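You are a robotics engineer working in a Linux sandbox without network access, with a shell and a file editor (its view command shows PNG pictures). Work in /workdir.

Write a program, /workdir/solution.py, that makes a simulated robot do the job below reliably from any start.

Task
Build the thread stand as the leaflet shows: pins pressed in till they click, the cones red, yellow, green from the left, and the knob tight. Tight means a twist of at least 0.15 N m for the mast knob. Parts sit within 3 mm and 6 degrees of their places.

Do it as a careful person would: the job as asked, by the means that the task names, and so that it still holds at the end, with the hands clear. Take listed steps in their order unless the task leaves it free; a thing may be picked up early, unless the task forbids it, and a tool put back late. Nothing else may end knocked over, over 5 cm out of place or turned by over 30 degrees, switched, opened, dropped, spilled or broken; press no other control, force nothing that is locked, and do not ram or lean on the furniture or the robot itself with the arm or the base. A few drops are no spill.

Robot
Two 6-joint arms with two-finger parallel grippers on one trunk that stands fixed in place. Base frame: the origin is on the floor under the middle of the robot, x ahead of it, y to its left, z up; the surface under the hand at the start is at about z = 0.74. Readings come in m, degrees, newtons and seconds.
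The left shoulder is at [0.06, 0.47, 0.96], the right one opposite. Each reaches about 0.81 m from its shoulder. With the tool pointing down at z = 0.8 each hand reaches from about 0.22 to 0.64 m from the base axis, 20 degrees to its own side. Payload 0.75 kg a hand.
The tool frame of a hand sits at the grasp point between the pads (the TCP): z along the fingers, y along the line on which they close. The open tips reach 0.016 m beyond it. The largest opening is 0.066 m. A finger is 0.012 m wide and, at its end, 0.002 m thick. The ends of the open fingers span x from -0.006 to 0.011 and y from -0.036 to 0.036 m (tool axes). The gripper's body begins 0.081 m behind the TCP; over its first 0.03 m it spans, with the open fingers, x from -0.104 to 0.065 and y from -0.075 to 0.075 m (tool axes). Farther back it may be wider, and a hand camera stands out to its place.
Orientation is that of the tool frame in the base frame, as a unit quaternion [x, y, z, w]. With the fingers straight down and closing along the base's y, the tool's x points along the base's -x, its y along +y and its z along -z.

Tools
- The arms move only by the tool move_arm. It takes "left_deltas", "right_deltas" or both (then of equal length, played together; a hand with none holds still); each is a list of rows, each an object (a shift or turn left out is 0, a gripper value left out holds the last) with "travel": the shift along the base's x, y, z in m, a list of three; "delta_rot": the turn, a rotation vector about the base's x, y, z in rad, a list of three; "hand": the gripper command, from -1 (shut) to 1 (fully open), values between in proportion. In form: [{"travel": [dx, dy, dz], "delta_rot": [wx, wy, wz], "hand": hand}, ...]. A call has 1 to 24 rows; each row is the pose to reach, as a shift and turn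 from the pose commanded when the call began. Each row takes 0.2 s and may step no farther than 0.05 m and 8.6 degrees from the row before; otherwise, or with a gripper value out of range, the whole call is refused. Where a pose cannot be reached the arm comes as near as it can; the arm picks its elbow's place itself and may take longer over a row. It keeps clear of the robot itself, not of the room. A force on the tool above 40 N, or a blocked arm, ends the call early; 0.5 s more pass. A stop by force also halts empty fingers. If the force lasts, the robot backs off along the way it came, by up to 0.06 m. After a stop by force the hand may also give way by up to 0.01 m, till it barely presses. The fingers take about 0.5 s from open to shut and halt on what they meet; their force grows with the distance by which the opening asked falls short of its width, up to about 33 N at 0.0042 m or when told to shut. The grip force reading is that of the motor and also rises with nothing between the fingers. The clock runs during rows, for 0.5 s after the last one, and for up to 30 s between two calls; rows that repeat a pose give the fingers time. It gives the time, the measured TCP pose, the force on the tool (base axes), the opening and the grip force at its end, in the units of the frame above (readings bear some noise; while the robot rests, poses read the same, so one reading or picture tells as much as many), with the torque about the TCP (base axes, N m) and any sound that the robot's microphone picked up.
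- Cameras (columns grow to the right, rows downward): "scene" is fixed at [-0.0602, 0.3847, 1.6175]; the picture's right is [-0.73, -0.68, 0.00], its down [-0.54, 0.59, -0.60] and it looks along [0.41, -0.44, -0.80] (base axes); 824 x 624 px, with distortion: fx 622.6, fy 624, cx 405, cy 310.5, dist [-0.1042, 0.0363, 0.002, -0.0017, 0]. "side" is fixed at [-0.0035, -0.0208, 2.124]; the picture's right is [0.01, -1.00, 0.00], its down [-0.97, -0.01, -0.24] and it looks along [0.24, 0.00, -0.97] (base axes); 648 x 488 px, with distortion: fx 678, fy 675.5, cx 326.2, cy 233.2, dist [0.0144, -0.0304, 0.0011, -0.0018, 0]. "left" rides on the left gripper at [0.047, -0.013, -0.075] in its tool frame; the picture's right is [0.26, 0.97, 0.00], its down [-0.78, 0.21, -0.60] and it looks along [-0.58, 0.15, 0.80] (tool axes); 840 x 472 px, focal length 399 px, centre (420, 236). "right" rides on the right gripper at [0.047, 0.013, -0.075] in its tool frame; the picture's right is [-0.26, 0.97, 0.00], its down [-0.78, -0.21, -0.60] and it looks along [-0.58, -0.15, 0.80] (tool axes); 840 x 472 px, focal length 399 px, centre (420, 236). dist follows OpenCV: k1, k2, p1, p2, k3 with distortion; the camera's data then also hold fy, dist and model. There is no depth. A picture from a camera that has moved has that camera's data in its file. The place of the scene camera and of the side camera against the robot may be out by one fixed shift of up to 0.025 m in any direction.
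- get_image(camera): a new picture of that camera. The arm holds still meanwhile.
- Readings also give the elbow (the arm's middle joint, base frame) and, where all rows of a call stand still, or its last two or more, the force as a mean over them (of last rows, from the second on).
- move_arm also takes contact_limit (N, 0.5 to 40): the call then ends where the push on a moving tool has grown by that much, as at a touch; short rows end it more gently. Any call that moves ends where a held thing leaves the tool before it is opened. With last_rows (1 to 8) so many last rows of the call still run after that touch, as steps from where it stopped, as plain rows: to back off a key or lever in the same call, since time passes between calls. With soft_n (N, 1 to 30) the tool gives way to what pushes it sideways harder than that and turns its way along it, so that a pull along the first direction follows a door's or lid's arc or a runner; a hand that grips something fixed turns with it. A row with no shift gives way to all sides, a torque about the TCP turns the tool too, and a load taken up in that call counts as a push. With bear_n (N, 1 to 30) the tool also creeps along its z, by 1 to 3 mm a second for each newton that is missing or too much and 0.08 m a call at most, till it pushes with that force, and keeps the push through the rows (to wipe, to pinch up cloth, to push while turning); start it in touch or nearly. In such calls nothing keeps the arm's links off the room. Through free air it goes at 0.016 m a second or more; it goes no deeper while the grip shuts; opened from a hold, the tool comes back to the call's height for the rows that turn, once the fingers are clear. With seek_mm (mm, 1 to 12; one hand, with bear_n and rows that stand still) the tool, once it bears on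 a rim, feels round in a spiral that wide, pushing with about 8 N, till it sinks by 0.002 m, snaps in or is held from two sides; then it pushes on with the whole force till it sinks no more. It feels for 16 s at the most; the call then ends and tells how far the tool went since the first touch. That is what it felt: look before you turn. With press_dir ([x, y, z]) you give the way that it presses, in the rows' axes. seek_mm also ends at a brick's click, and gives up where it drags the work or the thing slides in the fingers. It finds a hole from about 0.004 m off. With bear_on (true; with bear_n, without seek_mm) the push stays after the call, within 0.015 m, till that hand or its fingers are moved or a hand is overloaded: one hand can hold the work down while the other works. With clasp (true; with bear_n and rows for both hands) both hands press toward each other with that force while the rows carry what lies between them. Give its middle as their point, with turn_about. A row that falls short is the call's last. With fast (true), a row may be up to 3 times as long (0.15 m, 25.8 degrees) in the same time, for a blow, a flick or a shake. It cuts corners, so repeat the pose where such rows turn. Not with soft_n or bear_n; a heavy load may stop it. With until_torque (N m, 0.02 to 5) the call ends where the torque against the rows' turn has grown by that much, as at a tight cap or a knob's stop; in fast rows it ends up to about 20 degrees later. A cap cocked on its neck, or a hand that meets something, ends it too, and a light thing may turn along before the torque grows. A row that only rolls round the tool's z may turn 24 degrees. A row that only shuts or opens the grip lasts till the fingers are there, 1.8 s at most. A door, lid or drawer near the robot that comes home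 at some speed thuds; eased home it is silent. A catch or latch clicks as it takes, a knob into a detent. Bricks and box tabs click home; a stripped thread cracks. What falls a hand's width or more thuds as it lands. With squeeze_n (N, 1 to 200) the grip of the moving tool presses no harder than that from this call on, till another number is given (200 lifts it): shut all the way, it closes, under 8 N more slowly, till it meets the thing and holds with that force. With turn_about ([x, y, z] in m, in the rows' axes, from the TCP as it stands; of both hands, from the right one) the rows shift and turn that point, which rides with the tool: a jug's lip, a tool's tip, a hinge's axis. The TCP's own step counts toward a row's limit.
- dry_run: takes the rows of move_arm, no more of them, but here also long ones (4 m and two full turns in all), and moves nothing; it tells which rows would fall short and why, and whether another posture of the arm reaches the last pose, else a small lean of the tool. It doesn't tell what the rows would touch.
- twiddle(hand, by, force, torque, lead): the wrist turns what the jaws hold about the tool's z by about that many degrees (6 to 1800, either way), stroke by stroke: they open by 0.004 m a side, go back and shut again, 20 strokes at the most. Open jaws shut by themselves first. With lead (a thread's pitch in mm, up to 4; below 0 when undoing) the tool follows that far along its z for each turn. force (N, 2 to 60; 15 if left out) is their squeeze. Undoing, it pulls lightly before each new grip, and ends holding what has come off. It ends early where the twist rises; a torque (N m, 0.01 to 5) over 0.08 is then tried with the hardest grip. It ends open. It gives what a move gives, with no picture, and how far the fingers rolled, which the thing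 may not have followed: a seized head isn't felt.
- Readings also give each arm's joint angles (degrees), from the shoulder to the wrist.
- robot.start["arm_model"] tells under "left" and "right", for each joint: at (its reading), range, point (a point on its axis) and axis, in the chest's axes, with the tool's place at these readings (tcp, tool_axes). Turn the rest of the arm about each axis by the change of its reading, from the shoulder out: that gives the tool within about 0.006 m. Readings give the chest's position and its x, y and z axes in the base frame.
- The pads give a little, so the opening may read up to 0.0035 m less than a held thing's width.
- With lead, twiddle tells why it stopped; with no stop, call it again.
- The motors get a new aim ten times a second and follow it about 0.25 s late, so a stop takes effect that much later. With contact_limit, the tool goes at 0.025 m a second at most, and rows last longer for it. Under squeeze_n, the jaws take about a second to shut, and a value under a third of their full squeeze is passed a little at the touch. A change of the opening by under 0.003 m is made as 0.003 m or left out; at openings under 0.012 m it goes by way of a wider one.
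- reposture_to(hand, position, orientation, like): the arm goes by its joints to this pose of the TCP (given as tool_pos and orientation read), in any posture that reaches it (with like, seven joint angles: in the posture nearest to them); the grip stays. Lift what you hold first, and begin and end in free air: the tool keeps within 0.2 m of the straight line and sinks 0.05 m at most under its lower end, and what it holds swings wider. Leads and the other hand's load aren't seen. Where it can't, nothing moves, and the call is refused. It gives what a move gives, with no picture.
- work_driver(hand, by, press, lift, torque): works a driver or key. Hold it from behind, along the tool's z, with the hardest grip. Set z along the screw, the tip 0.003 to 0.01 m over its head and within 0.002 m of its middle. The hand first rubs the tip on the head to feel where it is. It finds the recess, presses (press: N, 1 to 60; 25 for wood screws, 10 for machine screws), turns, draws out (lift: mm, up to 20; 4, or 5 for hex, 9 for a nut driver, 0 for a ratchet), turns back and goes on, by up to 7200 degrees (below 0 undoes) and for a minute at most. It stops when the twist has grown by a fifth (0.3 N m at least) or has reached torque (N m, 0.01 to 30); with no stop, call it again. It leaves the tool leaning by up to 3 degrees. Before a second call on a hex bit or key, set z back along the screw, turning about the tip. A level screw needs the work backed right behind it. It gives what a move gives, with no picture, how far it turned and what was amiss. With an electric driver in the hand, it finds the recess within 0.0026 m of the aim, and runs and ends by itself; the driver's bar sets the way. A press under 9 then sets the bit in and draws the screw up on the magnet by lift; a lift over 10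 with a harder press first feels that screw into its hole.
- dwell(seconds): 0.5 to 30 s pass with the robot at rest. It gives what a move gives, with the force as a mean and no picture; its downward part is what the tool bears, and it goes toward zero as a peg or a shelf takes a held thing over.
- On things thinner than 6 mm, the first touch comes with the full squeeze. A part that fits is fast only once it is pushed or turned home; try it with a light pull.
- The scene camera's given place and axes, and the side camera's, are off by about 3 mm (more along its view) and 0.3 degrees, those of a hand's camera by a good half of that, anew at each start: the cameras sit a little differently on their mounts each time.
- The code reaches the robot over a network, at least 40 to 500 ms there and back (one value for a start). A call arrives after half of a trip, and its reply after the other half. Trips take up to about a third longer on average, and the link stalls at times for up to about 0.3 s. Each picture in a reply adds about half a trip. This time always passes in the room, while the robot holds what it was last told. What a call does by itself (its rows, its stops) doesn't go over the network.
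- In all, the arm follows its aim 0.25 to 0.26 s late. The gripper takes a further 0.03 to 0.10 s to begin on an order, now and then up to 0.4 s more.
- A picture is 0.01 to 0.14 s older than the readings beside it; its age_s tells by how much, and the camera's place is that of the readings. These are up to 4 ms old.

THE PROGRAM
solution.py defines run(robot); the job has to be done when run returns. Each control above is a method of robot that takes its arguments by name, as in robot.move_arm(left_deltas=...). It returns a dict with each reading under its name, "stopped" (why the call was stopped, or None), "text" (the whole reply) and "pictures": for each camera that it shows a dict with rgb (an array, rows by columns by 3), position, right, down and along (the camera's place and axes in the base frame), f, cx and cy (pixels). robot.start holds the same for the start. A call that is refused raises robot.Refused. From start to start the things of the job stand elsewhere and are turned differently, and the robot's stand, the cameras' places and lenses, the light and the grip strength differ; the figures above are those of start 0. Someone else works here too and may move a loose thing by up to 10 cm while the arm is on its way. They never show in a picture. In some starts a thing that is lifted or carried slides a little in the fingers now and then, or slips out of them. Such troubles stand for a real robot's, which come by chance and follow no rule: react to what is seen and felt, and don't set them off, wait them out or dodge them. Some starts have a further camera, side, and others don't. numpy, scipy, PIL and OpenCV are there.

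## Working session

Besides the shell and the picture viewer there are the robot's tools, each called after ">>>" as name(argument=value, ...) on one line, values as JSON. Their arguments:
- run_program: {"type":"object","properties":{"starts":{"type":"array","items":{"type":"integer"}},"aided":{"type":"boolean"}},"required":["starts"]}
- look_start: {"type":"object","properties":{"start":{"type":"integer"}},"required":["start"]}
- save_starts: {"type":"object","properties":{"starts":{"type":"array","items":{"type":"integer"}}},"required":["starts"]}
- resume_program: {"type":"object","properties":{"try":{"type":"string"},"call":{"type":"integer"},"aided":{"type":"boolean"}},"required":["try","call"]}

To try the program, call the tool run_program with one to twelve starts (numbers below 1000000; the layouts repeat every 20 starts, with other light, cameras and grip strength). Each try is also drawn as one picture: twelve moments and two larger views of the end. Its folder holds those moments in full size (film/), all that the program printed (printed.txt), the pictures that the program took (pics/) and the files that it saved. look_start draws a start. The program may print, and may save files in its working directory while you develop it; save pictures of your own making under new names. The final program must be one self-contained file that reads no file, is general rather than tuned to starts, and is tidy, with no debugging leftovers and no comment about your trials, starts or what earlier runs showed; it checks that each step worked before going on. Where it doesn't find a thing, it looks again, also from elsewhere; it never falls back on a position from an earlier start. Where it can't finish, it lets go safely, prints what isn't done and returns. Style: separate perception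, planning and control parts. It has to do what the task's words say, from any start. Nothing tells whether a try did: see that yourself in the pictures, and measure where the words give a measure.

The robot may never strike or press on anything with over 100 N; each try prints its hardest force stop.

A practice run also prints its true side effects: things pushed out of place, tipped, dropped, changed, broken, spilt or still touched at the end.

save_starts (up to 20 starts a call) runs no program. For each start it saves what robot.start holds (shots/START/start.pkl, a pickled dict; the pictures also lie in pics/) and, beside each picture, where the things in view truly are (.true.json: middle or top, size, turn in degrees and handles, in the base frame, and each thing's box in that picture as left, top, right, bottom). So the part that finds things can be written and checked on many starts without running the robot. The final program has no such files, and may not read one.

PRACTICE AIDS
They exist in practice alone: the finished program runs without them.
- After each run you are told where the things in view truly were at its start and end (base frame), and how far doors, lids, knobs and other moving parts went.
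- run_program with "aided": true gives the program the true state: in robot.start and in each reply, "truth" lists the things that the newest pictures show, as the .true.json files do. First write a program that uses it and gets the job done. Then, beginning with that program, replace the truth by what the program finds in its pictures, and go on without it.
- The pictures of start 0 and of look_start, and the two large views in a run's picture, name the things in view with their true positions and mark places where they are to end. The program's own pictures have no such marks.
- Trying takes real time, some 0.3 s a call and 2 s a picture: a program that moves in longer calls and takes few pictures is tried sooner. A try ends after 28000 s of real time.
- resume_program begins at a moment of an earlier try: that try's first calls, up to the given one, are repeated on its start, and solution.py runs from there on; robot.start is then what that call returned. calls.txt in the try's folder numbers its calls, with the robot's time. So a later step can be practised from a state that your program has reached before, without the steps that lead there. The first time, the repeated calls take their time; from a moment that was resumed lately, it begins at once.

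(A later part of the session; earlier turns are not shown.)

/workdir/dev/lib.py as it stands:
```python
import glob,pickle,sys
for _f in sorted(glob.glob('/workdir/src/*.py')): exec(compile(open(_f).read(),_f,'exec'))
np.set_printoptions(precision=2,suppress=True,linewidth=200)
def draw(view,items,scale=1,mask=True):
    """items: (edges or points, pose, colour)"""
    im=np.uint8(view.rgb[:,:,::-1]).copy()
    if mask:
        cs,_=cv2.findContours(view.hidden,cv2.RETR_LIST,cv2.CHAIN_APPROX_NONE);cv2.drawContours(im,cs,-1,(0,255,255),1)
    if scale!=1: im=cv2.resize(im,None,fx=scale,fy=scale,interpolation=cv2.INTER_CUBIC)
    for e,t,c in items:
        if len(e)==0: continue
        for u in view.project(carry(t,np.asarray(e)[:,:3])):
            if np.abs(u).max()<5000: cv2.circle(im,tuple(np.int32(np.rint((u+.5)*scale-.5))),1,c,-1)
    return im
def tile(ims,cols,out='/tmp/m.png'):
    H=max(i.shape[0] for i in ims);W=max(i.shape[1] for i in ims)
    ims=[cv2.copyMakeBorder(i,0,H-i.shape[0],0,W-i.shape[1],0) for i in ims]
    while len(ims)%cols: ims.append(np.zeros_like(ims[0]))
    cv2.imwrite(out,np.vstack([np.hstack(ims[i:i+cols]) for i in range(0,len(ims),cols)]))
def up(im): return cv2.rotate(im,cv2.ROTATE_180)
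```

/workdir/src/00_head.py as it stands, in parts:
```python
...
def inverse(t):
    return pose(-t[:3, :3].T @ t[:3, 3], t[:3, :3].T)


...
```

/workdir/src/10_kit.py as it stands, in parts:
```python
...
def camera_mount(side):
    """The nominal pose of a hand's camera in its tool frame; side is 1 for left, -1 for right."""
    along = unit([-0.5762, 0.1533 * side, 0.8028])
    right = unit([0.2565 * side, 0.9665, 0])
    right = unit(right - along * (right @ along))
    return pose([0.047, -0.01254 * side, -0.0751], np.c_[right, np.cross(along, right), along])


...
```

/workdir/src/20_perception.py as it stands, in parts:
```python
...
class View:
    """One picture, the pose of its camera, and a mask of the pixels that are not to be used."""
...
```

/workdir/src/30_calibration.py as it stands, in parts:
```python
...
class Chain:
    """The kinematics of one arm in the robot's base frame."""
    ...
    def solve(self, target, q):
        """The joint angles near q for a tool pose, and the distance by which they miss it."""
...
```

```bash
cd /workdir; cat > /tmp/a.py <<'E'
exec(open('/workdir/dev/lib.py').read())
for run in ('runs/005_start2','runs/005_start0'):
  start,log=pickle.load(open(run+'/log.pkl','rb'))
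  for i,(c,p,r) in enumerate(log):
    if c in SIDES:
        ch=Chain(start,c);q=np.radians(r[c+'_joint angles'])[JOINTS];F=View(p).read_pose@inverse(camera_mount(SIDES[c]))
        d=(ch.solve(F,q)[0]-q)/DEG
        if q[2]<32*DEG or abs(d).max()>.6: print(run,i,c,q/DEG,d,(F[:3,3]-r[c+'_tool_pos'])*1000,p['age_s'])
E
python3 /tmp/a.py
```

```text
runs/005_start2 7 left [ 48.4  50.6  21.1   2.9 111.2 104.6] [-0.01  0.84 -1.71  0.08  0.81  0.02] [ 0.23 -0.99  0.32] 0.036
runs/005_start2 10 left [ 59.5  38.4  47.6 -10.9  88.8 128.6] [ 0.07  0.36 -0.68 -0.06  0.37 -0.01] [ 0.58 -0.75 -0.22] 0.045
runs/005_start2 14 left [ 49.9  50.7  28.   -1.1  93.3 115.1] [ 0.08  0.59 -1.09 -0.04  0.53  0.06] [ 0.74 -0.49 -1.05] 0.043
runs/005_start2 21 left [47.1 60.  26.3  2.2 97.7  7.1] [ 0.04  0.34 -0.72 -0.13  0.26  0.14] [ 0.93 -0.46 -0.15] 0.044
runs/005_start2 31 right [66.9 49.4 27.8 -9.1 93.2 60.1] [-0.02 -0.04 -0.16 -0.12  0.21 -0.02] [ 0.39 -0.66  1.57] 0.047
runs/005_start2 32 right [ 44.2  55.   17.1  19.5  98.6 -13. ] [ 0.02  0.06 -0.09 -0.07  0.07 -0.17] [ 0.25  0.06 -0.11] 0.046
runs/005_start2 34 right [ 66.9  48.7  30.4 -16.   84.2  91.2] [ 0.05  0.36 -0.61 -0.05  0.5  -0.1 ] [ 0.07 -0.49 -0.11] 0.044
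runs/005_start2 44 right [57.4 47.8 29.3  7.9 90.4 45.2] [-0.03  0.01 -0.16 -0.04  0.05 -0.05] [ 0.17 -0.11  0.7 ] 0.045
runs/005_start0 2 left [ 58.1  57.3  19.6   2.8 105.2 104.7] [ 0.01  0.24 -0.74 -0.06  0.12 -0.09] [ 0.81 -0.79  1.7 ] 0.029
runs/005_start0 4 left [ 44.4  60.1  24.7  22.7 101.3  92.2] [ 0.02  0.09 -0.22  0.    0.06 -0.18] [ 0.34 -0.01  0.31] 0.041
runs/005_start0 14 left [57.8 55.3 21.2 -2.1 98.5 73.8] [ 0.07 -0.13  0.4  -0.27 -0.3  -0.14] [ 0.97  0.45 -0.65] 0.021
runs/005_start0 17 left [50.  58.2 27.8 14.2 97.5 -2.7] [ 0.02 -0.09  0.1   0.08 -0.08 -0.33] [ 0.22 -0.2   0.72] 0.046
runs/005_start0 20 left [ 64.3  46.8  30.7  -2.2  92.1 117.7] [ 0.04 -0.02 -0.05 -0.31  0.11 -0.15] [1.12 0.86 0.45] 0.031
runs/005_start0 21 left [ 47.7  51.1  24.4  16.4  96.5 106.6] [-0.01 -0.13  0.36 -0.11 -0.21 -0.24] [ 0.54  0.45 -0.06] 0.043
runs/005_start0 39 right [51.9 26.4 87.   5.4 46.1 46.8] [ 0.09 -0.05  0.41 -0.01 -0.6   0.08] [-0.44  0.38 -0.7 ] 0.037
```

```bash
cd /workdir; ls; ls src dev runs; wc -l src/*; cat src/00_head.py src/10_kit.py
```

```text
dev
pics
runs
shots
solution.py
src
start0
dev:
__pycache__
ba0.py
cal1.py
cal2.py
err0.py
fing0.py
fing1.py
fr0.py
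kin0.py
lib.py
mont.py
ov0.py
vis0.py

runs:
002_start2
003_start0
005_start0
005_start2
006_start0

src:
00_head.py
10_kit.py
20_perception.py
30_calibration.py
  111 src/00_head.py
  106 src/10_kit.py
  272 src/20_perception.py
  126 src/30_calibration.py
  615 total
"""Builds the thread stand: pins, holders, cones, mast, thread guide and knob.

The file runs from the bottom layer up: geometry, the kit's shapes, perception, arm
calibration, planning, control, and the job itself. Lengths are in metres. Places are in the
stand frame: origin on the board under the middle of the base plate, x toward the mast socket,
y to the left, z up.
"""
from collections import namedtuple

import cv2
import numpy as np
from scipy.spatial.transform import Rotation

MM = 0.001
DEG = np.pi / 180
X, Y, Z = np.eye(3)


class Setback(Exception):
    """A step did not work out; the message says what was seen or felt."""


# ==================================================================================================
# Geometry
# ==================================================================================================

def unit(v):
    v = np.asarray(v, float)
    return v / np.maximum(np.linalg.norm(v, axis=-1, keepdims=True), 1e-12)


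def norm(v):
    return float(np.linalg.norm(v))


def skew(v):
    return np.array([[0, -v[2], v[1]], [v[2], 0, -v[0]], [-v[1], v[0], 0]])


def turn(w):
    """The rotation matrix of a rotation vector."""
    angle = norm(w)
    if angle < 1e-12:
        return np.eye(3)
    k = skew(w) / angle
    return np.eye(3) + np.sin(angle) * k + (1 - np.cos(angle)) * k @ k


def rotvec(rotation):
    return Rotation.from_matrix(rotation).as_rotvec()


def pose(place=(0, 0, 0), rotation=None):
    t = np.eye(4)
    t[:3, 3] = place
    if rotation is not None:
        t[:3, :3] = rotation
    return t


def inverse(t):
    return pose(-t[:3, :3].T @ t[:3, 3], t[:3, :3].T)


def carry(t, points):
    return np.asarray(points) @ t[:3, :3].T + t[:3, 3]


def shifted(t, shift):
    return pose(t[:3, 3] + shift, t[:3, :3])


def swung(t, centre, w):
    """The pose t turned by the rotation vector w about a point."""
    r = turn(w)
    return pose(centre + r @ (t[:3, 3] - centre), r @ t[:3, :3])


def nudged(t, twist):
    """The pose t shifted by twist[:3] and turned about its own origin by twist[3:]."""
    return pose(t[:3, 3] + twist[:3], turn(twist[3:]) @ t[:3, :3])


def gap(to, origin):
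    """The twist that nudges one pose onto another."""
    return np.r_[to[:3, 3] - origin[:3, 3], rotvec(to[:3, :3] @ origin[:3, :3].T)]


def lever(arm):
    """Maps a twist about one point to the same motion about a point that lies `arm` from it."""
    m = np.eye(6)
    m[:3, 3:] = -skew(arm)
    return m


def spread(shift, angle):
    """A twist covariance from standard deviations in millimetres and degrees."""
    return np.diag(np.r_[np.broadcast_to(shift, 3) * MM, np.broadcast_to(angle, 3) * DEG] ** 2)


def heading(t):
    return np.arctan2(t[1, 0], t[0, 0])


def lean(t):
    """The angle between a pose's z axis and the vertical."""
    return np.arccos(np.clip(t[2, 2], -1, 1))


def wrapped(angle, period=2 * np.pi):
    return (angle + period / 2) % period - period / 2


# ==================================================================================================
# The shapes of the kit and of the grippers
# ==================================================================================================

BOARD_HEIGHT = 0.749                      # of the board's top over the floor
BOARD_MIDDLE = np.array([8, 0, 0]) * MM
BOARD_HALF = np.array([165, 400]) * MM
PLATE_HALF = np.array([64, 135]) * MM
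PLATE_TOP = 16 * MM
HOLES = [np.array([-20 * MM, y * MM, PLATE_TOP]) for y in (85, 0, -85)]       # from the left
HOLE_RADIUS = 4.15 * MM
SOCKET = np.array([43, 0, 46.2]) * MM
SOCKET_OUTER, SOCKET_INNER = 12.45 * MM, 9 * MM                               # half widths

# One finger in the tool frame, with y counted outward from the face that grips.
FINGER_EDGES = np.array([[[-1.43, -0.05, 16.25], [-14.54, 3.58, -20]],
                         [[-1.43, -0.05, 16.25], [8.5, -0.02, 16.27]],
                         [[8.8, 5.03, 12.3], [14.54, 16.08, -15]]]) * MM
FINGER_HULLS = [np.array([[-1.5, 0, 16.3], [8.5, 0, 16.3], [8.5, 3, 16.3], [-31, 8, -66],
                          [-31, 45, -66], [21, 29, -47], [21, 5, -47]]) * MM,
                np.array([[28, 5, -44], [32, 6, -50], [29, 24, -45], [33, 25, -51], [20, 7, -59],
                          [20, 27, -59], [0, 9, -68], [0, 30, -68], [18, 5, -42],
                          [20, 27, -44]]) * MM]
TIP = np.array([3.5, 0, 16.25]) * MM      # between the ends of the fingers
FULL_OPENING = 66 * MM


def camera_mount(side):
    """The nominal pose of a hand's camera in its tool frame; side is 1 for left, -1 for right."""
    along = unit([-0.5762, 0.1533 * side, 0.8028])
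    right = unit([0.2565 * side, 0.9665, 0])
    right = unit(right - along * (right @ along))
    return pose([0.047, -0.01254 * side, -0.0751], np.c_[right, np.cross(along, right), along])


# An edge is sampled as rows of (point, tangent, direction that leads off the surface).
def line(a, b, outward, count):
    a, b = np.asarray(a, float), np.asarray(b, float)
    along = 0.04 + 0.92 * (np.arange(count) + 0.5) / count
    return np.hstack([a + np.outer(along, b - a), np.tile(unit(b - a), (count, 1)),
                      np.tile(outward, (count, 1))])


def ring(centre, radius, count, start=0.0, end=2 * np.pi):
    angle = start + (np.arange(count) + 0.5) * (end - start) / count
    out = np.c_[np.cos(angle), np.sin(angle), np.zeros(count)]
    return np.hstack([centre + radius * out, np.cross(Z, out), out])


def rectangle(centre, half, step):
    """The four sides of a level rectangle."""
    hx, hy = np.broadcast_to(half, 2)
    return [line(centre + s * a - b, centre + s * a + b, unit(s * a), max(3, int(2 * norm(b) / step)))
            for a, b in ((hx * X, hy * Y), (hy * Y, hx * X)) for s in (1, -1)]


def facing(edge, eye):
    """The cosine between the wall under a sampled edge and the line of sight to it."""
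    return (unit(eye - edge[:, :3]) * edge[:, 6:]).sum(1)


def box_corners(low, high):
    return np.array([[x, y, z] for x in (low[0], high[0]) for y in (low[1], high[1])
                     for z in (low[2], high[2])])


def box_edges(low, high, eye, step):
    """The edges of a box that are in sight, as (outline, creases)."""
    low, high = np.asarray(low, float), np.asarray(high, float)
    centre, half = (low + high) / 2, np.diag(high - low) / 2
    outline, creases = [np.empty((0, 9))], [np.empty((0, 9))]
    for i, j, k in ((0, 1, 2), (1, 2, 0), (2, 0, 1)):
        for a in (half[j], -half[j]):
            for b in (half[k], -half[k]):
                middle = centre + a + b
                edge = line(middle - half[i], middle + half[i], unit(unit(a) + unit(b)),
                            max(2, int(2 * norm(half[i]) / step)))
                sight = unit(eye - middle)
                first, second = sight @ unit(a), sight @ unit(b)
                if first * second < 0:
                    outline.append(edge)
                elif min(first, second) > 0.15:
                    creases.append(edge)
    return np.vstack(outline), np.vstack(creases)


def lathe_corners(profile):
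    return np.vstack([ring(z * Z, r, 14)[:, :3] for r, z in profile])


def frustum_edges(bottom, top, eye, count):
    """The outline of an upright frustum, given as (radius, height) twice: (sides, far top, foot)."""
    (r0, z0), (r1, z1) = bottom, top
    at_eye = r0 + (r1 - r0) * (eye[2] - z0) / (z1 - z0)
    toward = np.arctan2(eye[1], eye[0])
    half = np.arccos(np.clip(at_eye / max(norm(eye[:2]), 1e-6), -1, 1))
    sides = [np.empty((0, 9))]
    if 0.05 < half < np.pi - 0.05:
        for angle in (toward - half, toward + half):
            out = np.array([np.cos(angle), np.sin(angle), 0])
            sides.append(line(r0 * out + z0 * Z, r1 * out + z1 * Z, out, count))
    arc = int(2.5 * count * half / np.pi)
    far = ring(z1 * Z, r1, int(2.5 * count) - arc, toward + half, toward - half + 2 * np.pi)
    return np.vstack(sides), far, ring(z0 * Z, r0, max(arc, 1), toward - half, toward + half)[:arc]
```

```bash
cd /workdir; cat src/20_perception.py
```

```text
# ==================================================================================================
# Perception: pictures, and fitting shapes to their edges
# ==================================================================================================

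# A set of sampled edges. Going outward over them, the named channel of the picture rises
# (sign 1), falls (-1) or just changes (0).
Trace = namedtuple("Trace", "edges channel sign")
Fit = namedtuple("Fit", "pose information found expected")


class View:
    """One picture, the pose of its camera, and a mask of the pixels that are not to be used."""

    def __init__(self, picture):
        self.rgb = picture["rgb"].astype(np.float32)
        self.size = np.array(self.rgb.shape[1::-1])
        self.focal = np.array([picture["f"], picture.get("fy", picture["f"])])
        self.centre = np.array([picture["cx"], picture["cy"]]) - 0.5
        self.distortion = np.asarray(picture.get("dist", np.zeros(5)), float)
        axes = np.array([picture["right"], picture["down"], picture["along"]]).T
        self.read_pose = pose(picture["position"], Rotation.from_matrix(axes).as_matrix())
        self.pose = self.read_pose
        self.hidden = np.zeros(self.rgb.shape[:2], np.uint8)
        self.channels = {"colour": self.rgb}

    @property
    def eye(self):
        return self.pose[:3, 3]

    def channel(self, name):
        """The picture as one quantity; the colour ratios do not depend on shading."""
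        if name not in self.channels:
            r, g, b = cv2.split(cv2.GaussianBlur(self.rgb, (0, 0), 0.7) + 10)
            formula = {"light": lambda: 60 * np.log((r + g + b) / 3 + 10),
                       "blue": lambda: 400 * np.clip((b - r) / (b + r), -0.2, 0.12),
                       "red": lambda: 300 * (r - g) / (r + g),
                       "yellow": lambda: 200 * (g - b) / (g + b)}[name]
            self.channels[name] = formula()
        return self.channels[name]

    def project(self, points):
        local = (np.asarray(points) - self.eye) @ self.pose[:3, :3]
        flat = local[..., :2] / np.maximum(local[..., 2:], 2 * MM)
        if self.distortion.any():
            k1, k2, p1, p2, k3 = self.distortion
            x, y = flat[..., 0], flat[..., 1]
            rr = np.minimum(x * x + y * y, 1.2)
            gain = 1 + rr * (k1 + rr * (k2 + rr * k3))
            flat = np.stack([x * gain + 2 * p1 * x * y + p2 * (rr + 2 * x * x),
                             y * gain + 2 * p2 * x * y + p1 * (rr + 2 * y * y)], -1)
        return flat * self.focal + self.centre

    def rays(self, pixels):
        flat = (np.asarray(pixels, float).reshape(-1, 1, 2) - self.centre) / self.focal
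        flat = cv2.undistortPoints(flat, np.eye(3), self.distortion)[:, 0]
        return unit(np.c_[flat, np.ones(len(flat))] @ self.pose[:3, :3].T)

    def on_level(self, pixels, height):
        """Where the rays through some pixels meet a level plane."""
        rays = self.rays(pixels)
        return self.eye + rays * ((height - self.eye[2]) / np.minimum(rays[:, 2:], -1e-3))

    def shows(self, pixels):
        """Which pixels lie inside the picture and are not masked."""
        inside = ((pixels > 2) & (pixels < self.size - 3)).all(-1)
        at = np.clip(np.rint(pixels), 0, self.size - 1).astype(int)
        return inside & (self.hidden[at[..., 1], at[..., 0]] == 0)

    def sample(self, image, pixels):
        at = np.asarray(pixels, np.float32)
        return cv2.remap(image, at[..., 0], at[..., 1], cv2.INTER_LINEAR,
                         borderMode=cv2.BORDER_REPLICATE)

    def hide(self, points, margin=4):
        """Masks the convex body spanned by some points."""
        ahead = points[(points - self.eye) @ self.pose[:3, 2] > 4 * MM]
        if len(ahead) >= 3:
            hull = cv2.convexHull(np.clip(self.project(ahead), -9000, 9000).astype(np.int32))
            cv2.fillConvexPoly(self.hidden, hull, 1)
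            cv2.polylines(self.hidden, [hull], True, 1, 2 * margin)

    def normals(self, edges, t):
        """The pixels of sampled edges at the pose t, and their outward normals in the picture."""
        at = self.project(carry(t, edges[:, :3]))
        along = unit(self.project(carry(t, edges[:, :3] + 1e-4 * edges[:, 3:6])) - at)
        outward = self.project(carry(t, edges[:, :3] + 1e-4 * edges[:, 6:])) - at
        normal = along[:, ::-1] * [1, -1]
        return at, normal * np.where((normal * outward).sum(1) < 0, -1, 1)[:, None]


def match_edges(view, trace, t, reach):
    """Looks across each sampled edge for the step in the picture that belongs to it.

    Returns the model points, pixels and normals of the matches, and how many were in sight.
    """
    edges = trace.edges
    if len(edges):
        edges = edges[view.shows(view.project(carry(t, edges[:, :3])))]
    if not len(edges):
        return np.empty((0, 3)), np.empty((0, 2)), np.empty((0, 2)), 0
    at, normal = view.normals(edges, t)
    offsets = np.arange(-reach - 1.5, reach + 1.6, 0.5)
    across = at[:, None] + offsets[:, None] * normal[:, None]
    along = (normal[:, ::-1] * [1, -1])[:, None]
    profile = sum(view.sample(view.channel(trace.channel), across + s * along) for s in (-1, 0, 1)) / 3
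    step, offsets = profile[:, 4:] - profile[:, :-4], offsets[2:-2]
    if step.ndim == 3:
        step = np.linalg.norm(step, axis=2) / 1.7
    else:
        step = step * trace.sign if trace.sign else np.abs(step)
    before, here, after = step[:, :-2], step[:, 1:-1], step[:, 2:]
    score = np.where((here >= before) & (here >= after) & (here > 5), here, 0)
    best = np.argmax(score * np.exp(-0.5 * (offsets[1:-1] / reach) ** 2), axis=1)
    pick = np.arange(len(at)), best
    bend = np.minimum(before[pick] - 2 * here[pick] + after[pick], -1e-6)
    pixels = at + normal * (offsets[best + 1] + 0.25 * (before[pick] - after[pick]) / bend)[:, None]
    good = (score[pick] > 0) & view.shows(pixels)
    return edges[good, :3], pixels[good], normal[good], len(edges)


def fit_shape(views, shape, guess, covariance, reaches, start=None):
    """Fits the pose of a rigid shape to one or more views, with a prior about `guess`.

    shape(eye) lists the traces seen from a point in the shape's own frame. The edges are
    looked for within each of the `reaches` (pixels) in turn.
    """
    t = guess if start is None else start
    prior = np.linalg.inv(covariance)
    for reach in reaches:
        matches = [(view, match_edges(view, trace, t, reach)) for view in views
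                   for trace in shape(carry(inverse(t), view.eye))]
        scale = max(reach / 3, 0.8)
        for _ in range(4):
            misses, slopes = [np.empty(0)], [np.empty((0, 6))]
            for view, (points, pixels, normals, _) in matches:
                points = carry(t, points)
                at = view.project(points)
                slope = np.stack([((view.project(points + 1e-5 * axis) - at) * normals).sum(1) / 1e-5
                                  for axis in (X, Y, Z)], 1)
                misses.append(((at - pixels) * normals).sum(1))
                slopes.append(np.hstack([slope, np.cross(points - t[:3, 3], slope)]))
            miss, slope = np.concatenate(misses), np.vstack(slopes)
            weight = 1 / (1 + (miss / scale) ** 2) ** 2 / scale ** 2
            information = slope.T @ (slope * weight[:, None])
            t = nudged(t, -np.linalg.solve(information + prior,
                                           slope.T @ (weight * miss) + prior @ gap(t, guess)))
    return Fit(t, information, int((np.abs(miss) < 1.2).sum()), sum(m[3] for _, m in matches))


def best_shift(view, traces, poses, span, stride=2):
    """Slides a shape's outline over the picture, at each of some poses, to where it fits best.

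    Returns the best of the poses, the shift in pixels and the mean edge strength there.
    """
    gradients = {}
    for name in {trace.channel for trace in traces}:
        smooth = cv2.GaussianBlur(view.channel(name), (0, 0), stride)
        gradient = np.stack([cv2.Sobel(smooth, cv2.CV_32F, 1, 0), cv2.Sobel(smooth, cv2.CV_32F, 0, 1)], -1)
        gradient *= ((view.hidden == 0) / (np.linalg.norm(gradient, axis=2) + 20))[..., None]
        gradients[name] = np.pad(gradient, ((1, 1), (1, 1), (0, 0)))
    steps = np.arange(-span, span + 1, stride)
    shifts = np.stack(np.meshgrid(steps, steps), -1).reshape(-1, 2)
    results = []
    for t in poses:
        score, count = np.zeros(len(shifts)), 1
        for trace in traces:
            at, normal = view.normals(trace.edges, t)
            near = ((at > -span) & (at < view.size + span)).all(1)
            cell = np.clip(np.rint(at[near]).astype(int) + shifts[:, None] + 1, 0, view.size + 1)
            rise = (gradients[trace.channel][cell[..., 1], cell[..., 0]] * normal[near]).sum(2)
            score += (rise * trace.sign if trace.sign else np.abs(rise)).sum(1)
            count += view.shows(at).sum()
        results.append((score.max(), t, shifts[score.argmax()], count))
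    score, t, shift, count = max(results, key=lambda result: result[0])
    return t, shift, score / count


# ---- the fingers, and the landmarks that place a camera -------------------------------------------

def finger_points(points, sign, opening):
    return points * [1, sign, 1] + sign * opening / 2 * Y


def finger_shape(opening, channel):
    edges = [line(*finger_points(edge, sign, opening), outward, count) for sign in (1, -1)
             for edge, outward, count in zip(FINGER_EDGES, (-sign * Y, -sign * Y, Z), (16, 6, 14))]
    return lambda eye: [Trace(np.vstack(edges), channel, int(channel == "light"))]


def find_mount(view, side, opening):
    """The true pose of a hand's camera in the tool frame, from the fingers in its picture."""
    view.pose = camera_mount(side)
    to_tool = lever(-view.eye)
    covariance = to_tool @ spread(1.2, 0.12) @ to_tool.T
    traces = finger_shape(opening, "light")(view.eye)
    _, shift, _ = best_shift(view, traces, [pose()], 24)
    sideways = view.pose[:3, :2] @ (shift / view.focal) * norm(TIP - view.eye)
    rough = fit_shape([view], finger_shape(opening, "light"), pose(), covariance, (8, 5, 3), pose(sideways))
    fit = fit_shape([view], finger_shape(opening, "colour"), pose(), covariance, (2, 2), rough.pose)
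    return inverse(fit.pose) @ view.pose if fit.found > 0.6 * fit.expected else None


def hide_fingers(view, tool, opening):
    for sign in (1, -1):
        for hull in FINGER_HULLS:
            view.hide(carry(tool, finger_points(hull, sign, opening)), 7)


def board_rim(eye):
    rim = np.vstack(rectangle(BOARD_MIDDLE, BOARD_HALF, 14 * MM))
    behind_leaflet = (rim[:, 6] > 0.5) & (np.abs(rim[:, 1]) < 0.24)
    return rim[(facing(rim, eye) < 0) & ~behind_leaflet]


def rough_landmarks(eye, near_level=None):
    """The outlines of the blue plate on the wooden board, and of the board on the table.

    The plate's colour may end at the top or at the foot of a wall that faces the camera, so those
    edges are taken at `near_level`, or left out.
    """
    plate = np.vstack(rectangle(PLATE_TOP * Z, PLATE_HALF, 8 * MM))
    near = facing(plate, eye) > 0.05
    if near_level is None:
        plate = plate[~near]
    else:
        plate[near, 2] = near_level
    holes = np.vstack([ring(hole, HOLE_RADIUS, 8) for hole in HOLES])
    return [Trace(plate, "blue", -1), Trace(np.vstack([board_rim(eye), holes]), "blue", 1)]


def fine_landmarks(eye):
    """The sharp edges of the plate, its holes and its socket, and the rim of the board."""
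    plate = np.vstack(rectangle(PLATE_TOP * Z, PLATE_HALF, 7 * MM))
    side = facing(plate, eye)
    edges = [plate[(side < 0) | (side > 0.12)], board_rim(eye)]
    edges += [ring(hole, HOLE_RADIUS, 10) for hole in HOLES]
    edges += rectangle(SOCKET, SOCKET_OUTER, 5 * MM) + rectangle(SOCKET, SOCKET_INNER, 5 * MM)
    return [Trace(np.vstack(edges), "colour", 0)]


def find_camera(view, covariance):
    """Fits a camera's pose to the landmarks, given the covariance of its present pose.

    The fit's information matrix is that of a twist of the camera.
    """
    predicted = view.pose
    to_origin = lever(-view.eye)
    prior = to_origin @ covariance @ to_origin.T
    sigma = np.sqrt(np.diag(covariance))
    doubt = view.focal[0] * (sigma[3:].max() + sigma[:3].max() / max(view.eye[2], 0.1))
    start = pose()
    if doubt > 7:
        rolls = [swung(pose(), view.eye, view.pose[:3, 2] * angle)
                 for angle in np.linspace(-2, 2, 7) * sigma[3:].max()]
        rolled, shift, _ = best_shift(view, rough_landmarks(view.eye, PLATE_TOP), rolls,
                                      int(min(2.5 * doubt, 75)), 3)
        start = swung(rolled, view.eye, view.pose[:3, :2] @ (shift[::-1] * [-1, 1] / view.focal))
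    fits = []
    for reaches, level in (((), None), ((12, 8, 5), None), ((16, 10, 5), PLATE_TOP), ((16, 10, 5), 0.0)):
        rough = start
        if reaches:
            rough = fit_shape([view], lambda eye: rough_landmarks(eye, level), pose(), prior, reaches, start).pose
        fits.append(fit_shape([view], fine_landmarks, pose(), prior, (6, 4, 2.5, 2), rough))
        if fits[-1].found > 0.9 * fits[-1].expected:
            break
    best = max(fits, key=lambda fit: fit.found)
    # A much weaker prior leaves the picture's own word, which is what the calibration needs.
    fit = fit_shape([view], fine_landmarks, best.pose, 100 * prior, (2,))
    return fit._replace(pose=inverse(fit.pose) @ predicted,
                        information=to_origin.T @ fit.information @ to_origin)
```

```bash
cd /workdir; cat src/30_calibration.py; cat dev/lib.py dev/cal1.py
```

```text
# ==================================================================================================
# Arm model and calibration
# ==================================================================================================

JOINTS = [0, 1, 3, 4, 5, 6]               # the robot lists a seventh joint that does not move
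SIDES = {"left": 1, "right": -1}


class Chain:
    """The kinematics of one arm in the robot's base frame."""

    def __init__(self, start, name):
        model = start["arm_model"][name]
        chest = np.array(start["chest position"])
        self.zero = np.radians(model["at"])[JOINTS]
        self.limits = np.radians(model["range"])[JOINTS]
        self.points = np.array(model["point"])[JOINTS] + chest
        self.axes = unit(np.array(model["axis"])[JOINTS])
        self.tool = pose(model["tcp"] + chest,
                         Rotation.from_matrix(np.transpose(model["tool_axes"])).as_matrix())

    def frames(self, q):
        """The tool's pose, and each joint's axis and a point on it."""
        rotation, shift = np.eye(3), np.zeros(3)
        axes, points = np.empty((6, 3)), np.empty((6, 3))
        for i in range(6):
            axes[i], points[i] = rotation @ self.axes[i], rotation @ self.points[i] + shift
            rotation = rotation @ turn(self.axes[i] * (q[i] - self.zero[i]))
            shift = points[i] - rotation @ self.points[i]
        return pose(shift, rotation) @ self.tool, axes, points

    def forward(self, q):
        return self.frames(q)[0]

    def solve(self, target, q):
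        """The joint angles near q for a tool pose, and the distance by which they miss it."""
        for _ in range(40):
            tool, axes, points = self.frames(q)
            miss = gap(target, tool) * [1, 1, 1, 0.2, 0.2, 0.2]
            if norm(miss) < 1e-5:
                break
            slope = np.hstack([np.cross(axes, tool[:3, 3] - points), 0.2 * axes]).T
            step = np.linalg.solve(slope.T @ slope + 1e-5 * np.eye(6), slope.T @ miss)
            q = np.clip(q + step * min(1, 0.4 / np.abs(step).max()), *self.limits.T)
        return q, norm(miss)

    def weight_torques(self, q):
        """Roughly the torque of the arm's own weight about each joint, in N m."""
        tool, axes, points = self.frames(q)
        masses = [(8, 1, (points[1] + points[2]) / 2), (6, 2, (points[2] + points[4]) / 2),
                  (9, 5, carry(tool, [-0.015, 0, -0.11]))]
        return sum(np.cross(at - points, -weight * Z) * (np.arange(6) <= joint)[:, None] * axes
                   for weight, joint, at in masses).sum(1)


Sighting = namedtuple("Sighting", "name q torques read seen information")


class Calibration:
    """Learns from the hand cameras how the arms' readings relate to true poses in the stand frame.

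    The unknowns are a twist of the stand and, for each arm, its joints' offsets, their give under
    the arm's weight and a twist of its foot.
    """

    ARM_SPREAD = np.r_[np.full(6, 2.5 * DEG), np.full(6, 0.1 * DEG), np.full(3, 2 * MM), np.full(3, 0.1 * DEG)]
    SLOP = spread(0.4, 0.08)              # what the model leaves unexplained at any one pose

    def __init__(self, chains, mounts, stand):
        self.chains, self.mounts, self.first_stand = chains, mounts, stand
        self.slots = {name: slice(6 + 18 * i, 24 + 18 * i) for i, name in enumerate(SIDES)}
        self.prior = np.r_[np.array([20, 20, 2]) * MM, np.array([0.1, 0.1, 1]) * DEG,
                           self.ARM_SPREAD, self.ARM_SPREAD] ** -2
        self.state = np.zeros(len(self.prior))
        self.covariance = np.diag(1 / self.prior)
        self.sightings = []

    def frame(self, name):
        """Takes an arm's own coordinates to the stand frame."""
        foot = self.chains[name].points[0]
        twist = self.state[self.slots[name]][12:]
        return inverse(nudged(self.first_stand, self.state[:6])) @ shifted(swung(pose(), foot, twist[3:]), twist[:3])

    def bend(self, name, torques):
        """How far the true joint angles lie from the read ones."""
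        arm = self.state[self.slots[name]]
        return arm[:6] + arm[6:12] * torques

    def true_pose(self, name, q, read, torques=None):
        """The true pose of a frame on the hand from its read pose, and its slope by the unknowns."""
        chain, frame = self.chains[name], self.frame(name)
        torques = chain.weight_torques(q) if torques is None else torques
        tool, axes, points = chain.frames(q + self.bend(name, torques))
        t = frame @ tool @ inverse(chain.forward(q)) @ read
        axes, points = axes @ frame[:3, :3].T, carry(frame, points)
        joints = np.hstack([np.cross(axes, t[:3, 3] - points), axes]).T
        slope = np.zeros((6, len(self.state)))
        slope[:, :6] = -lever(t[:3, 3])
        slope[:, self.slots[name]] = np.hstack([joints, joints * torques, lever(t[:3, 3] - points[0])])
        return t, slope

    def camera(self, name, q, view):
        """The expected pose of a hand's camera for one of its pictures, and its covariance."""
        t, slope = self.true_pose(name, q, self.read_camera(name, view))
        return t, slope @ self.covariance @ slope.T + self.SLOP

    def read_camera(self, name, view):
        return view.read_pose @ inverse(camera_mount(SIDES[name])) @ self.mounts[name]

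    def add(self, name, q, view, fit):
        """Takes in a measured camera pose and solves anew for all the unknowns."""
        information = np.linalg.inv(np.linalg.inv(fit.information + 1e-3 * np.eye(6)) + self.SLOP)
        self.sightings.append(Sighting(name, q, self.chains[name].weight_torques(q),
                                       self.read_camera(name, view), fit.pose, information))
        for _ in range(3 if len(self.sightings) < 16 else 1):
            normal, pull = np.diag(self.prior), -self.prior * self.state
            for s in self.sightings:
                t, slope = self.true_pose(s.name, s.q, s.read, s.torques)
                miss = gap(s.seen, t)
                trust = 1 if s is self.sightings[-1] else 1 / (1 + miss @ s.information @ miss / 40)
                normal = normal + trust * slope.T @ s.information @ slope
                pull = pull + trust * slope.T @ s.information @ miss
            self.covariance = np.linalg.inv(normal)
            self.state = self.state + self.covariance @ pull
import glob,pickle,sys
for _f in sorted(glob.glob('/workdir/src/*.py')): exec(compile(open(_f).read(),_f,'exec'))
np.set_printoptions(precision=2,suppress=True,linewidth=200)
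def draw(view,items,scale=1,mask=True):
    """items: (edges or points, pose, colour)"""
    im=np.uint8(view.rgb[:,:,::-1]).copy()
    if mask:
        cs,_=cv2.findContours(view.hidden,cv2.RETR_LIST,cv2.CHAIN_APPROX_NONE);cv2.drawContours(im,cs,-1,(0,255,255),1)
    if scale!=1: im=cv2.resize(im,None,fx=scale,fy=scale,interpolation=cv2.INTER_CUBIC)
    for e,t,c in items:
        if len(e)==0: continue
        for u in view.project(carry(t,np.asarray(e)[:,:3])):
            if np.abs(u).max()<5000: cv2.circle(im,tuple(np.int32(np.rint((u+.5)*scale-.5))),1,c,-1)
    return im
def tile(ims,cols,out='/tmp/m.png'):
    H=max(i.shape[0] for i in ims);W=max(i.shape[1] for i in ims)
    ims=[cv2.copyMakeBorder(i,0,H-i.shape[0],0,W-i.shape[1],0) for i in ims]
    while len(ims)%cols: ims.append(np.zeros_like(ims[0]))
    cv2.imwrite(out,np.vstack([np.hstack(ims[i:i+cols]) for i in range(0,len(ims),cols)]))
def up(im): return cv2.rotate(im,cv2.ROTATE_180)
exec(open('/workdir/dev/lib.py').read())
import time
run=sys.argv[1]
start,log=pickle.load(open(run+'/log.pkl','rb'))
base=np.array([t['centre'] for t in start['truth'] if t['name']=='stand base'][0]);base[2]=.749
chains={n:Chain(start,n) for n in SIDES};mounts={n:find_mount(View(start['pictures'][n]),SIDES[n],.066) for n in SIDES}
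for n in SIDES: print(gap(mounts[n],camera_mount(SIDES[n]))*1000)
cal=Calibration(chains,mounts,pose(base+[.01,-.012,0]));ims=[];out=[]
for i,(c,p,r) in enumerate(log):
    if c not in SIDES: continue
    t0=time.time();v=View(p);q=np.radians(r[c+'_joint angles'])[JOINTS]
    v.pose,cov=cal.camera(c,q,v);pred=v.pose;hide_fingers(v,v.pose@inverse(mounts[c]),r[c+'_width'])
    v.hide(box_corners(SOCKET-[.0124,.0124,.03],SOCKET+[.0124,.0124,-.008])*[1,1,1],0) if 0 else 0
    f=find_camera(v,cov);v.pose=f.pose;g=gap(f.pose,pred);(cal.add(c,q,v,f) if f.found>.75*f.expected else print('reject',i,f.found,f.expected))
    out.append((c,q,v,f))
    if len(sys.argv)>2: print(c[0],i,f.found,f.expected,g[:3]*1000,g[3:]/DEG,np.sqrt(np.diag(np.linalg.inv(f.information))[:3])*1000,round(time.time()-t0,2))
    if i in(7,21): ims.append(up(draw(v,[(fine_landmarks(v.eye)[0].edges,pose(),(0,0,255))])))
tile(ims,2)
print(cal.state[:3]*1000+[10,-12,0],cal.state[3:6]/DEG)
for n in SIDES:
    s=cal.state[cal.slots[n]];print(n,s[:6]/DEG,s[6:12]/DEG,s[12:15]*1000,s[15:]/DEG)
    E=np.array([lever(carry(x.seen,inverse(mounts[n])[:3,3]+[0,0,.05])-x.seen[:3,3])@gap(x.seen,cal.true_pose(n,x.q,x.read)[0]) for x in cal.sightings if x.name==n]);print('  rms',np.sqrt((E**2).mean(0))/np.r_[[MM]*3,[DEG]*3],'med',np.median(np.abs(E),0)/np.r_[[MM]*3,[DEG]*3])
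pickle.dump((cal.sightings,),open('/tmp/s.pkl','wb')) if 0 else 0
```

```bash
cd /workdir; cat solution.py; ls runs/003_start0 runs/003_start0/pics | head -60; cat start0/pics/000_scene.true.json 2>/dev/null | head -5; python3 -c "
import json
t=json.load(open('shots/0/pics/000_scene.true.json'))
for x in (t if isinstance(t,list) else t['things']): print(x)
"; ls shots/0/pics
```

```text
import sys; sys.path.insert(0,'/workdir/dev')
from kin0 import *
import pickle
def run(robot):
    st={'r':robot.start}; log=[]; mv=[]
    rng=np.random.default_rng(1)
    base=np.array([t['centre'] for t in robot.start['truth'] if t['name']=='stand base'][0])
    ch={h:Chain(robot.start,h) for h in ('left','right')}
    cmd={h:pose(DOWN,robot.start[h+'_tool_pos']) for h in ch}
    def go(h,T,hand=None,tag=''):
        F=cmd[h]; d=T[:3,3]-F[:3,3]; w=logm(T[:3,:3]@F[:3,:3].T)
        n=int(max(2,np.ceil(np.linalg.norm(d)/0.04),np.ceil(np.degrees(np.linalg.norm(w))/8)))
        rows=[{'travel':list(d*(i+1)/n),'delta_rot':list(w*(i+1)/n)} for i in range(n)]
        if hand is not None: rows[0]['hand']=hand; rows+=rows[-1:]*3
        st['r']=robot.move_arm(**{h+'_deltas':rows}); cmd[h]=T
        mv.append((h,tag,T,{k:v for k,v in st['r'].items() if k not in('pictures','truth')}))
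        if st['r']['stopped']: print(st['r']['stopped'])
    def pic(c,tag=''):
        r=robot.get_image(camera=c); log.append((c,r['pictures'][c],{**{k:v for k,v in st['r'].items() if k!='pictures'},'tag':tag}))
    park={'left':pose(DOWN,[0.3,0.38,1.08]),'right':pose(DOWN,[0.3,-0.38,1.08])}
    for h in park: go(h,park[h])
    for h,sg in (('left',1),('right',-1)):
        go(h,pose(ry(-15)@DOWN,[0.4,sg*0.36,1.12]))
        for g in (1,0.6,0.2,-0.2,-0.6,-1):
            go(h,cmd[h],g); pic(h,'finger')
        go(h,cmd[h],1)
        for c in ([0.33,sg*0.04,0.92],[0.3,sg*0.28,0.95]):
            T=pose(DOWN,c); go(h,T); q0,e=ch[h].ik(T,rq(st['r'],h))
            for a in list(np.arange(0,2,.25))+list(np.arange(2,-2,-.25))+list(np.arange(-2,0.1,.25)):
                go(h,ch[h].fk(q0+np.radians(a)*np.array([1,.7,1,1,1,1])),tag='ramp')
                if a==2:
                    r=robot.dwell(seconds=5); mv.append((h,'dwell',cmd[h],{k:v for k,v in r.items() if k not in('pictures','truth')}))
        go(h,park[h])
    pickle.dump((dict(robot.start),log,mv),open('log.pkl','wb'))
runs/003_start0:
calls.txt
film
film.png
log.pkl
pics
printed.txt
solution.py

runs/003_start0/pics:
000_left.json
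000_left.png
000_right.json
000_right.png
000_scene.json
000_scene.png
000_side.json
000_side.png
002_left.json
002_left.png
004_left.json
004_left.png
007_left.json
007_left.png
009_right.json
009_right.png
012_right.json
012_right.png
016_right.json
016_right.png
019_right.json
019_right.png
022_right.json
022_right.png
026_right.json
026_right.png
029_right.json
029_right.png
030_scene.json
030_scene.png
031_side.json
031_side.png
{'name': 'cone holder', 'centre': [0.345, -0.22, 0.764], 'size': [0.039, 0.039, 0.03], 'yaw': -90.0, 'tilt': 0, 'foot_top_z': [0.749, 0.779], 'box': [455, 256, 477, 282]}
{'name': 'serger cone', 'centre': [0.412, 0.172, 0.801], 'size': [0.056, 0.056, 0.105], 'yaw': -51.0, 'tilt': 0, 'foot_top_z': [0.749, 0.854]}
{'name': 'cone holder', 'centre': [0.383, -0.287, 0.764], 'size': [0.039, 0.039, 0.03], 'yaw': 86.0, 'tilt': 0, 'foot_top_z': [0.749, 0.779], 'box': [462, 226, 483, 250]}
{'name': 'serger cone', 'centre': [0.518, 0.277, 0.801], 'size': [0.056, 0.056, 0.105], 'yaw': 43.0, 'tilt': 0, 'foot_top_z': [0.749, 0.854], 'box': [147, 352, 195, 409]}
{'name': 'cone holder', 'centre': [0.345, -0.36, 0.764], 'size': [0.039, 0.039, 0.03], 'yaw': -90.0, 'tilt': 0, 'foot_top_z': [0.749, 0.779], 'box': [501, 216, 522, 239]}
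{'name': 'serger cone', 'centre': [0.29, 0.2, 0.801], 'size': [0.056, 0.056, 0.105], 'yaw': -90.0, 'tilt': 0, 'foot_top_z': [0.749, 0.854], 'box': [294, 431, 331, 471]}
{'name': 'square mast', 'centre': [0.43, -0.288, 0.766], 'size': [0.014, 0.014, 0.206], 'yaw': 2.0, 'tilt': 90, 'foot_top_z': [0.759, 0.773], 'box': [415, 195, 488, 258]}
{'name': 'thread guide', 'centre': [0.509, -0.285, 0.763], 'size': [0.2, 0.082, 0.009], 'yaw': 90.0, 'tilt': 0, 'foot_top_z': [0.759, 0.768], 'box': [383, 172, 470, 244]}
{'name': 'spool pin', 'centre': [0.27, -0.22, 0.795], 'size': [0.012, 0.012, 0.087], 'yaw': -90.0, 'tilt': 0, 'foot_top_z': [0.752, 0.839], 'box': [496, 260, 509, 293]}
{'name': 'spool pin', 'centre': [0.27, -0.28, 0.795], 'size': [0.012, 0.012, 0.087], 'yaw': -90.0, 'tilt': 0, 'foot_top_z': [0.752, 0.839], 'box': [516, 240, 529, 274]}
{'name': 'spool pin', 'centre': [0.27, -0.34, 0.795], 'size': [0.012, 0.012, 0.087], 'yaw': -90.0, 'tilt': 0, 'foot_top_z': [0.752, 0.839], 'box': [536, 222, 550, 256]}
{'name': 'mast knob', 'centre': [0.262, 0.267, 0.757], 'size': [0.03, 0.03, 0.016], 'yaw': 21.0, 'tilt': 0, 'foot_top_z': [0.749, 0.765], 'box': [279, 486, 302, 509]}
{'name': 'stand base', 'centre': [0.372, -0.02, 0.772], 'size': [0.27, 0.128, 0.046], 'yaw': -90.0, 'tilt': 0, 'foot_top_z': [0.749, 0.795], 'box': [326, 262, 459, 408]}
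{'name': 'cone stand board', 'centre': [0.38, -0.02, 0.751], 'size': [0.8, 0.33, 0.023], 'yaw': -90.0, 'tilt': 0, 'foot_top_z': [0.74, 0.763], 'box': [116, 172, 585, 562]}
{'name': 'thread stand leaflet', 'centre': [0.625, -0.02, 0.883], 'size': [0.42, 0.145, 0.287], 'yaw': -90.0, 'tilt': 0, 'foot_top_z': [0.74, 1.027], 'box': [115, 67, 358, 352]}
000_left.json
000_left.png
000_left.true.json
000_right.json
000_right.png
000_right.true.json
000_scene.json
000_scene.png
000_scene.true.json
000_side.json
000_side.png
000_side.true.json
```

View /workdir/start0/pics/000_scene.png

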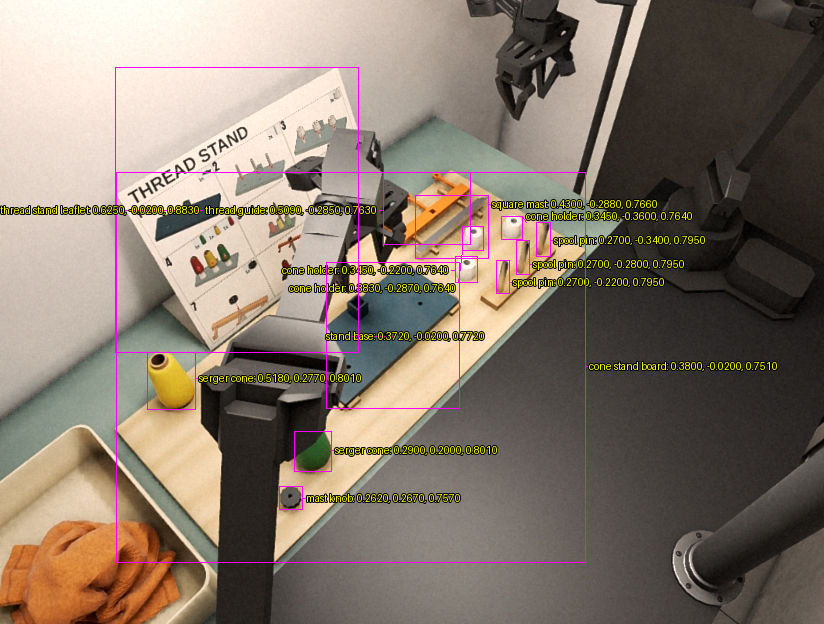

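```bash
cd /workdir; python3 - <<'E'
exec(open('dev/lib.py').read())
fs=sorted(glob.glob('runs/003_start0/pics/0[0-2][1-9]_*.png'))
print(fs)
ims=[up(cv2.imread(f)) for f in fs]
tile(ims[:6],2,'/tmp/a.png');tile(ims[6:],2,'/tmp/b.png')
E
```

```text
['runs/003_start0/pics/002_left.png', 'runs/003_start0/pics/004_left.png', 'runs/003_start0/pics/007_left.png', 'runs/003_start0/pics/009_right.png', 'runs/003_start0/pics/012_right.png', 'runs/003_start0/pics/016_right.png', 'runs/003_start0/pics/019_right.png', 'runs/003_start0/pics/022_right.png', 'runs/003_start0/pics/026_right.png', 'runs/003_start0/pics/029_right.png']
```

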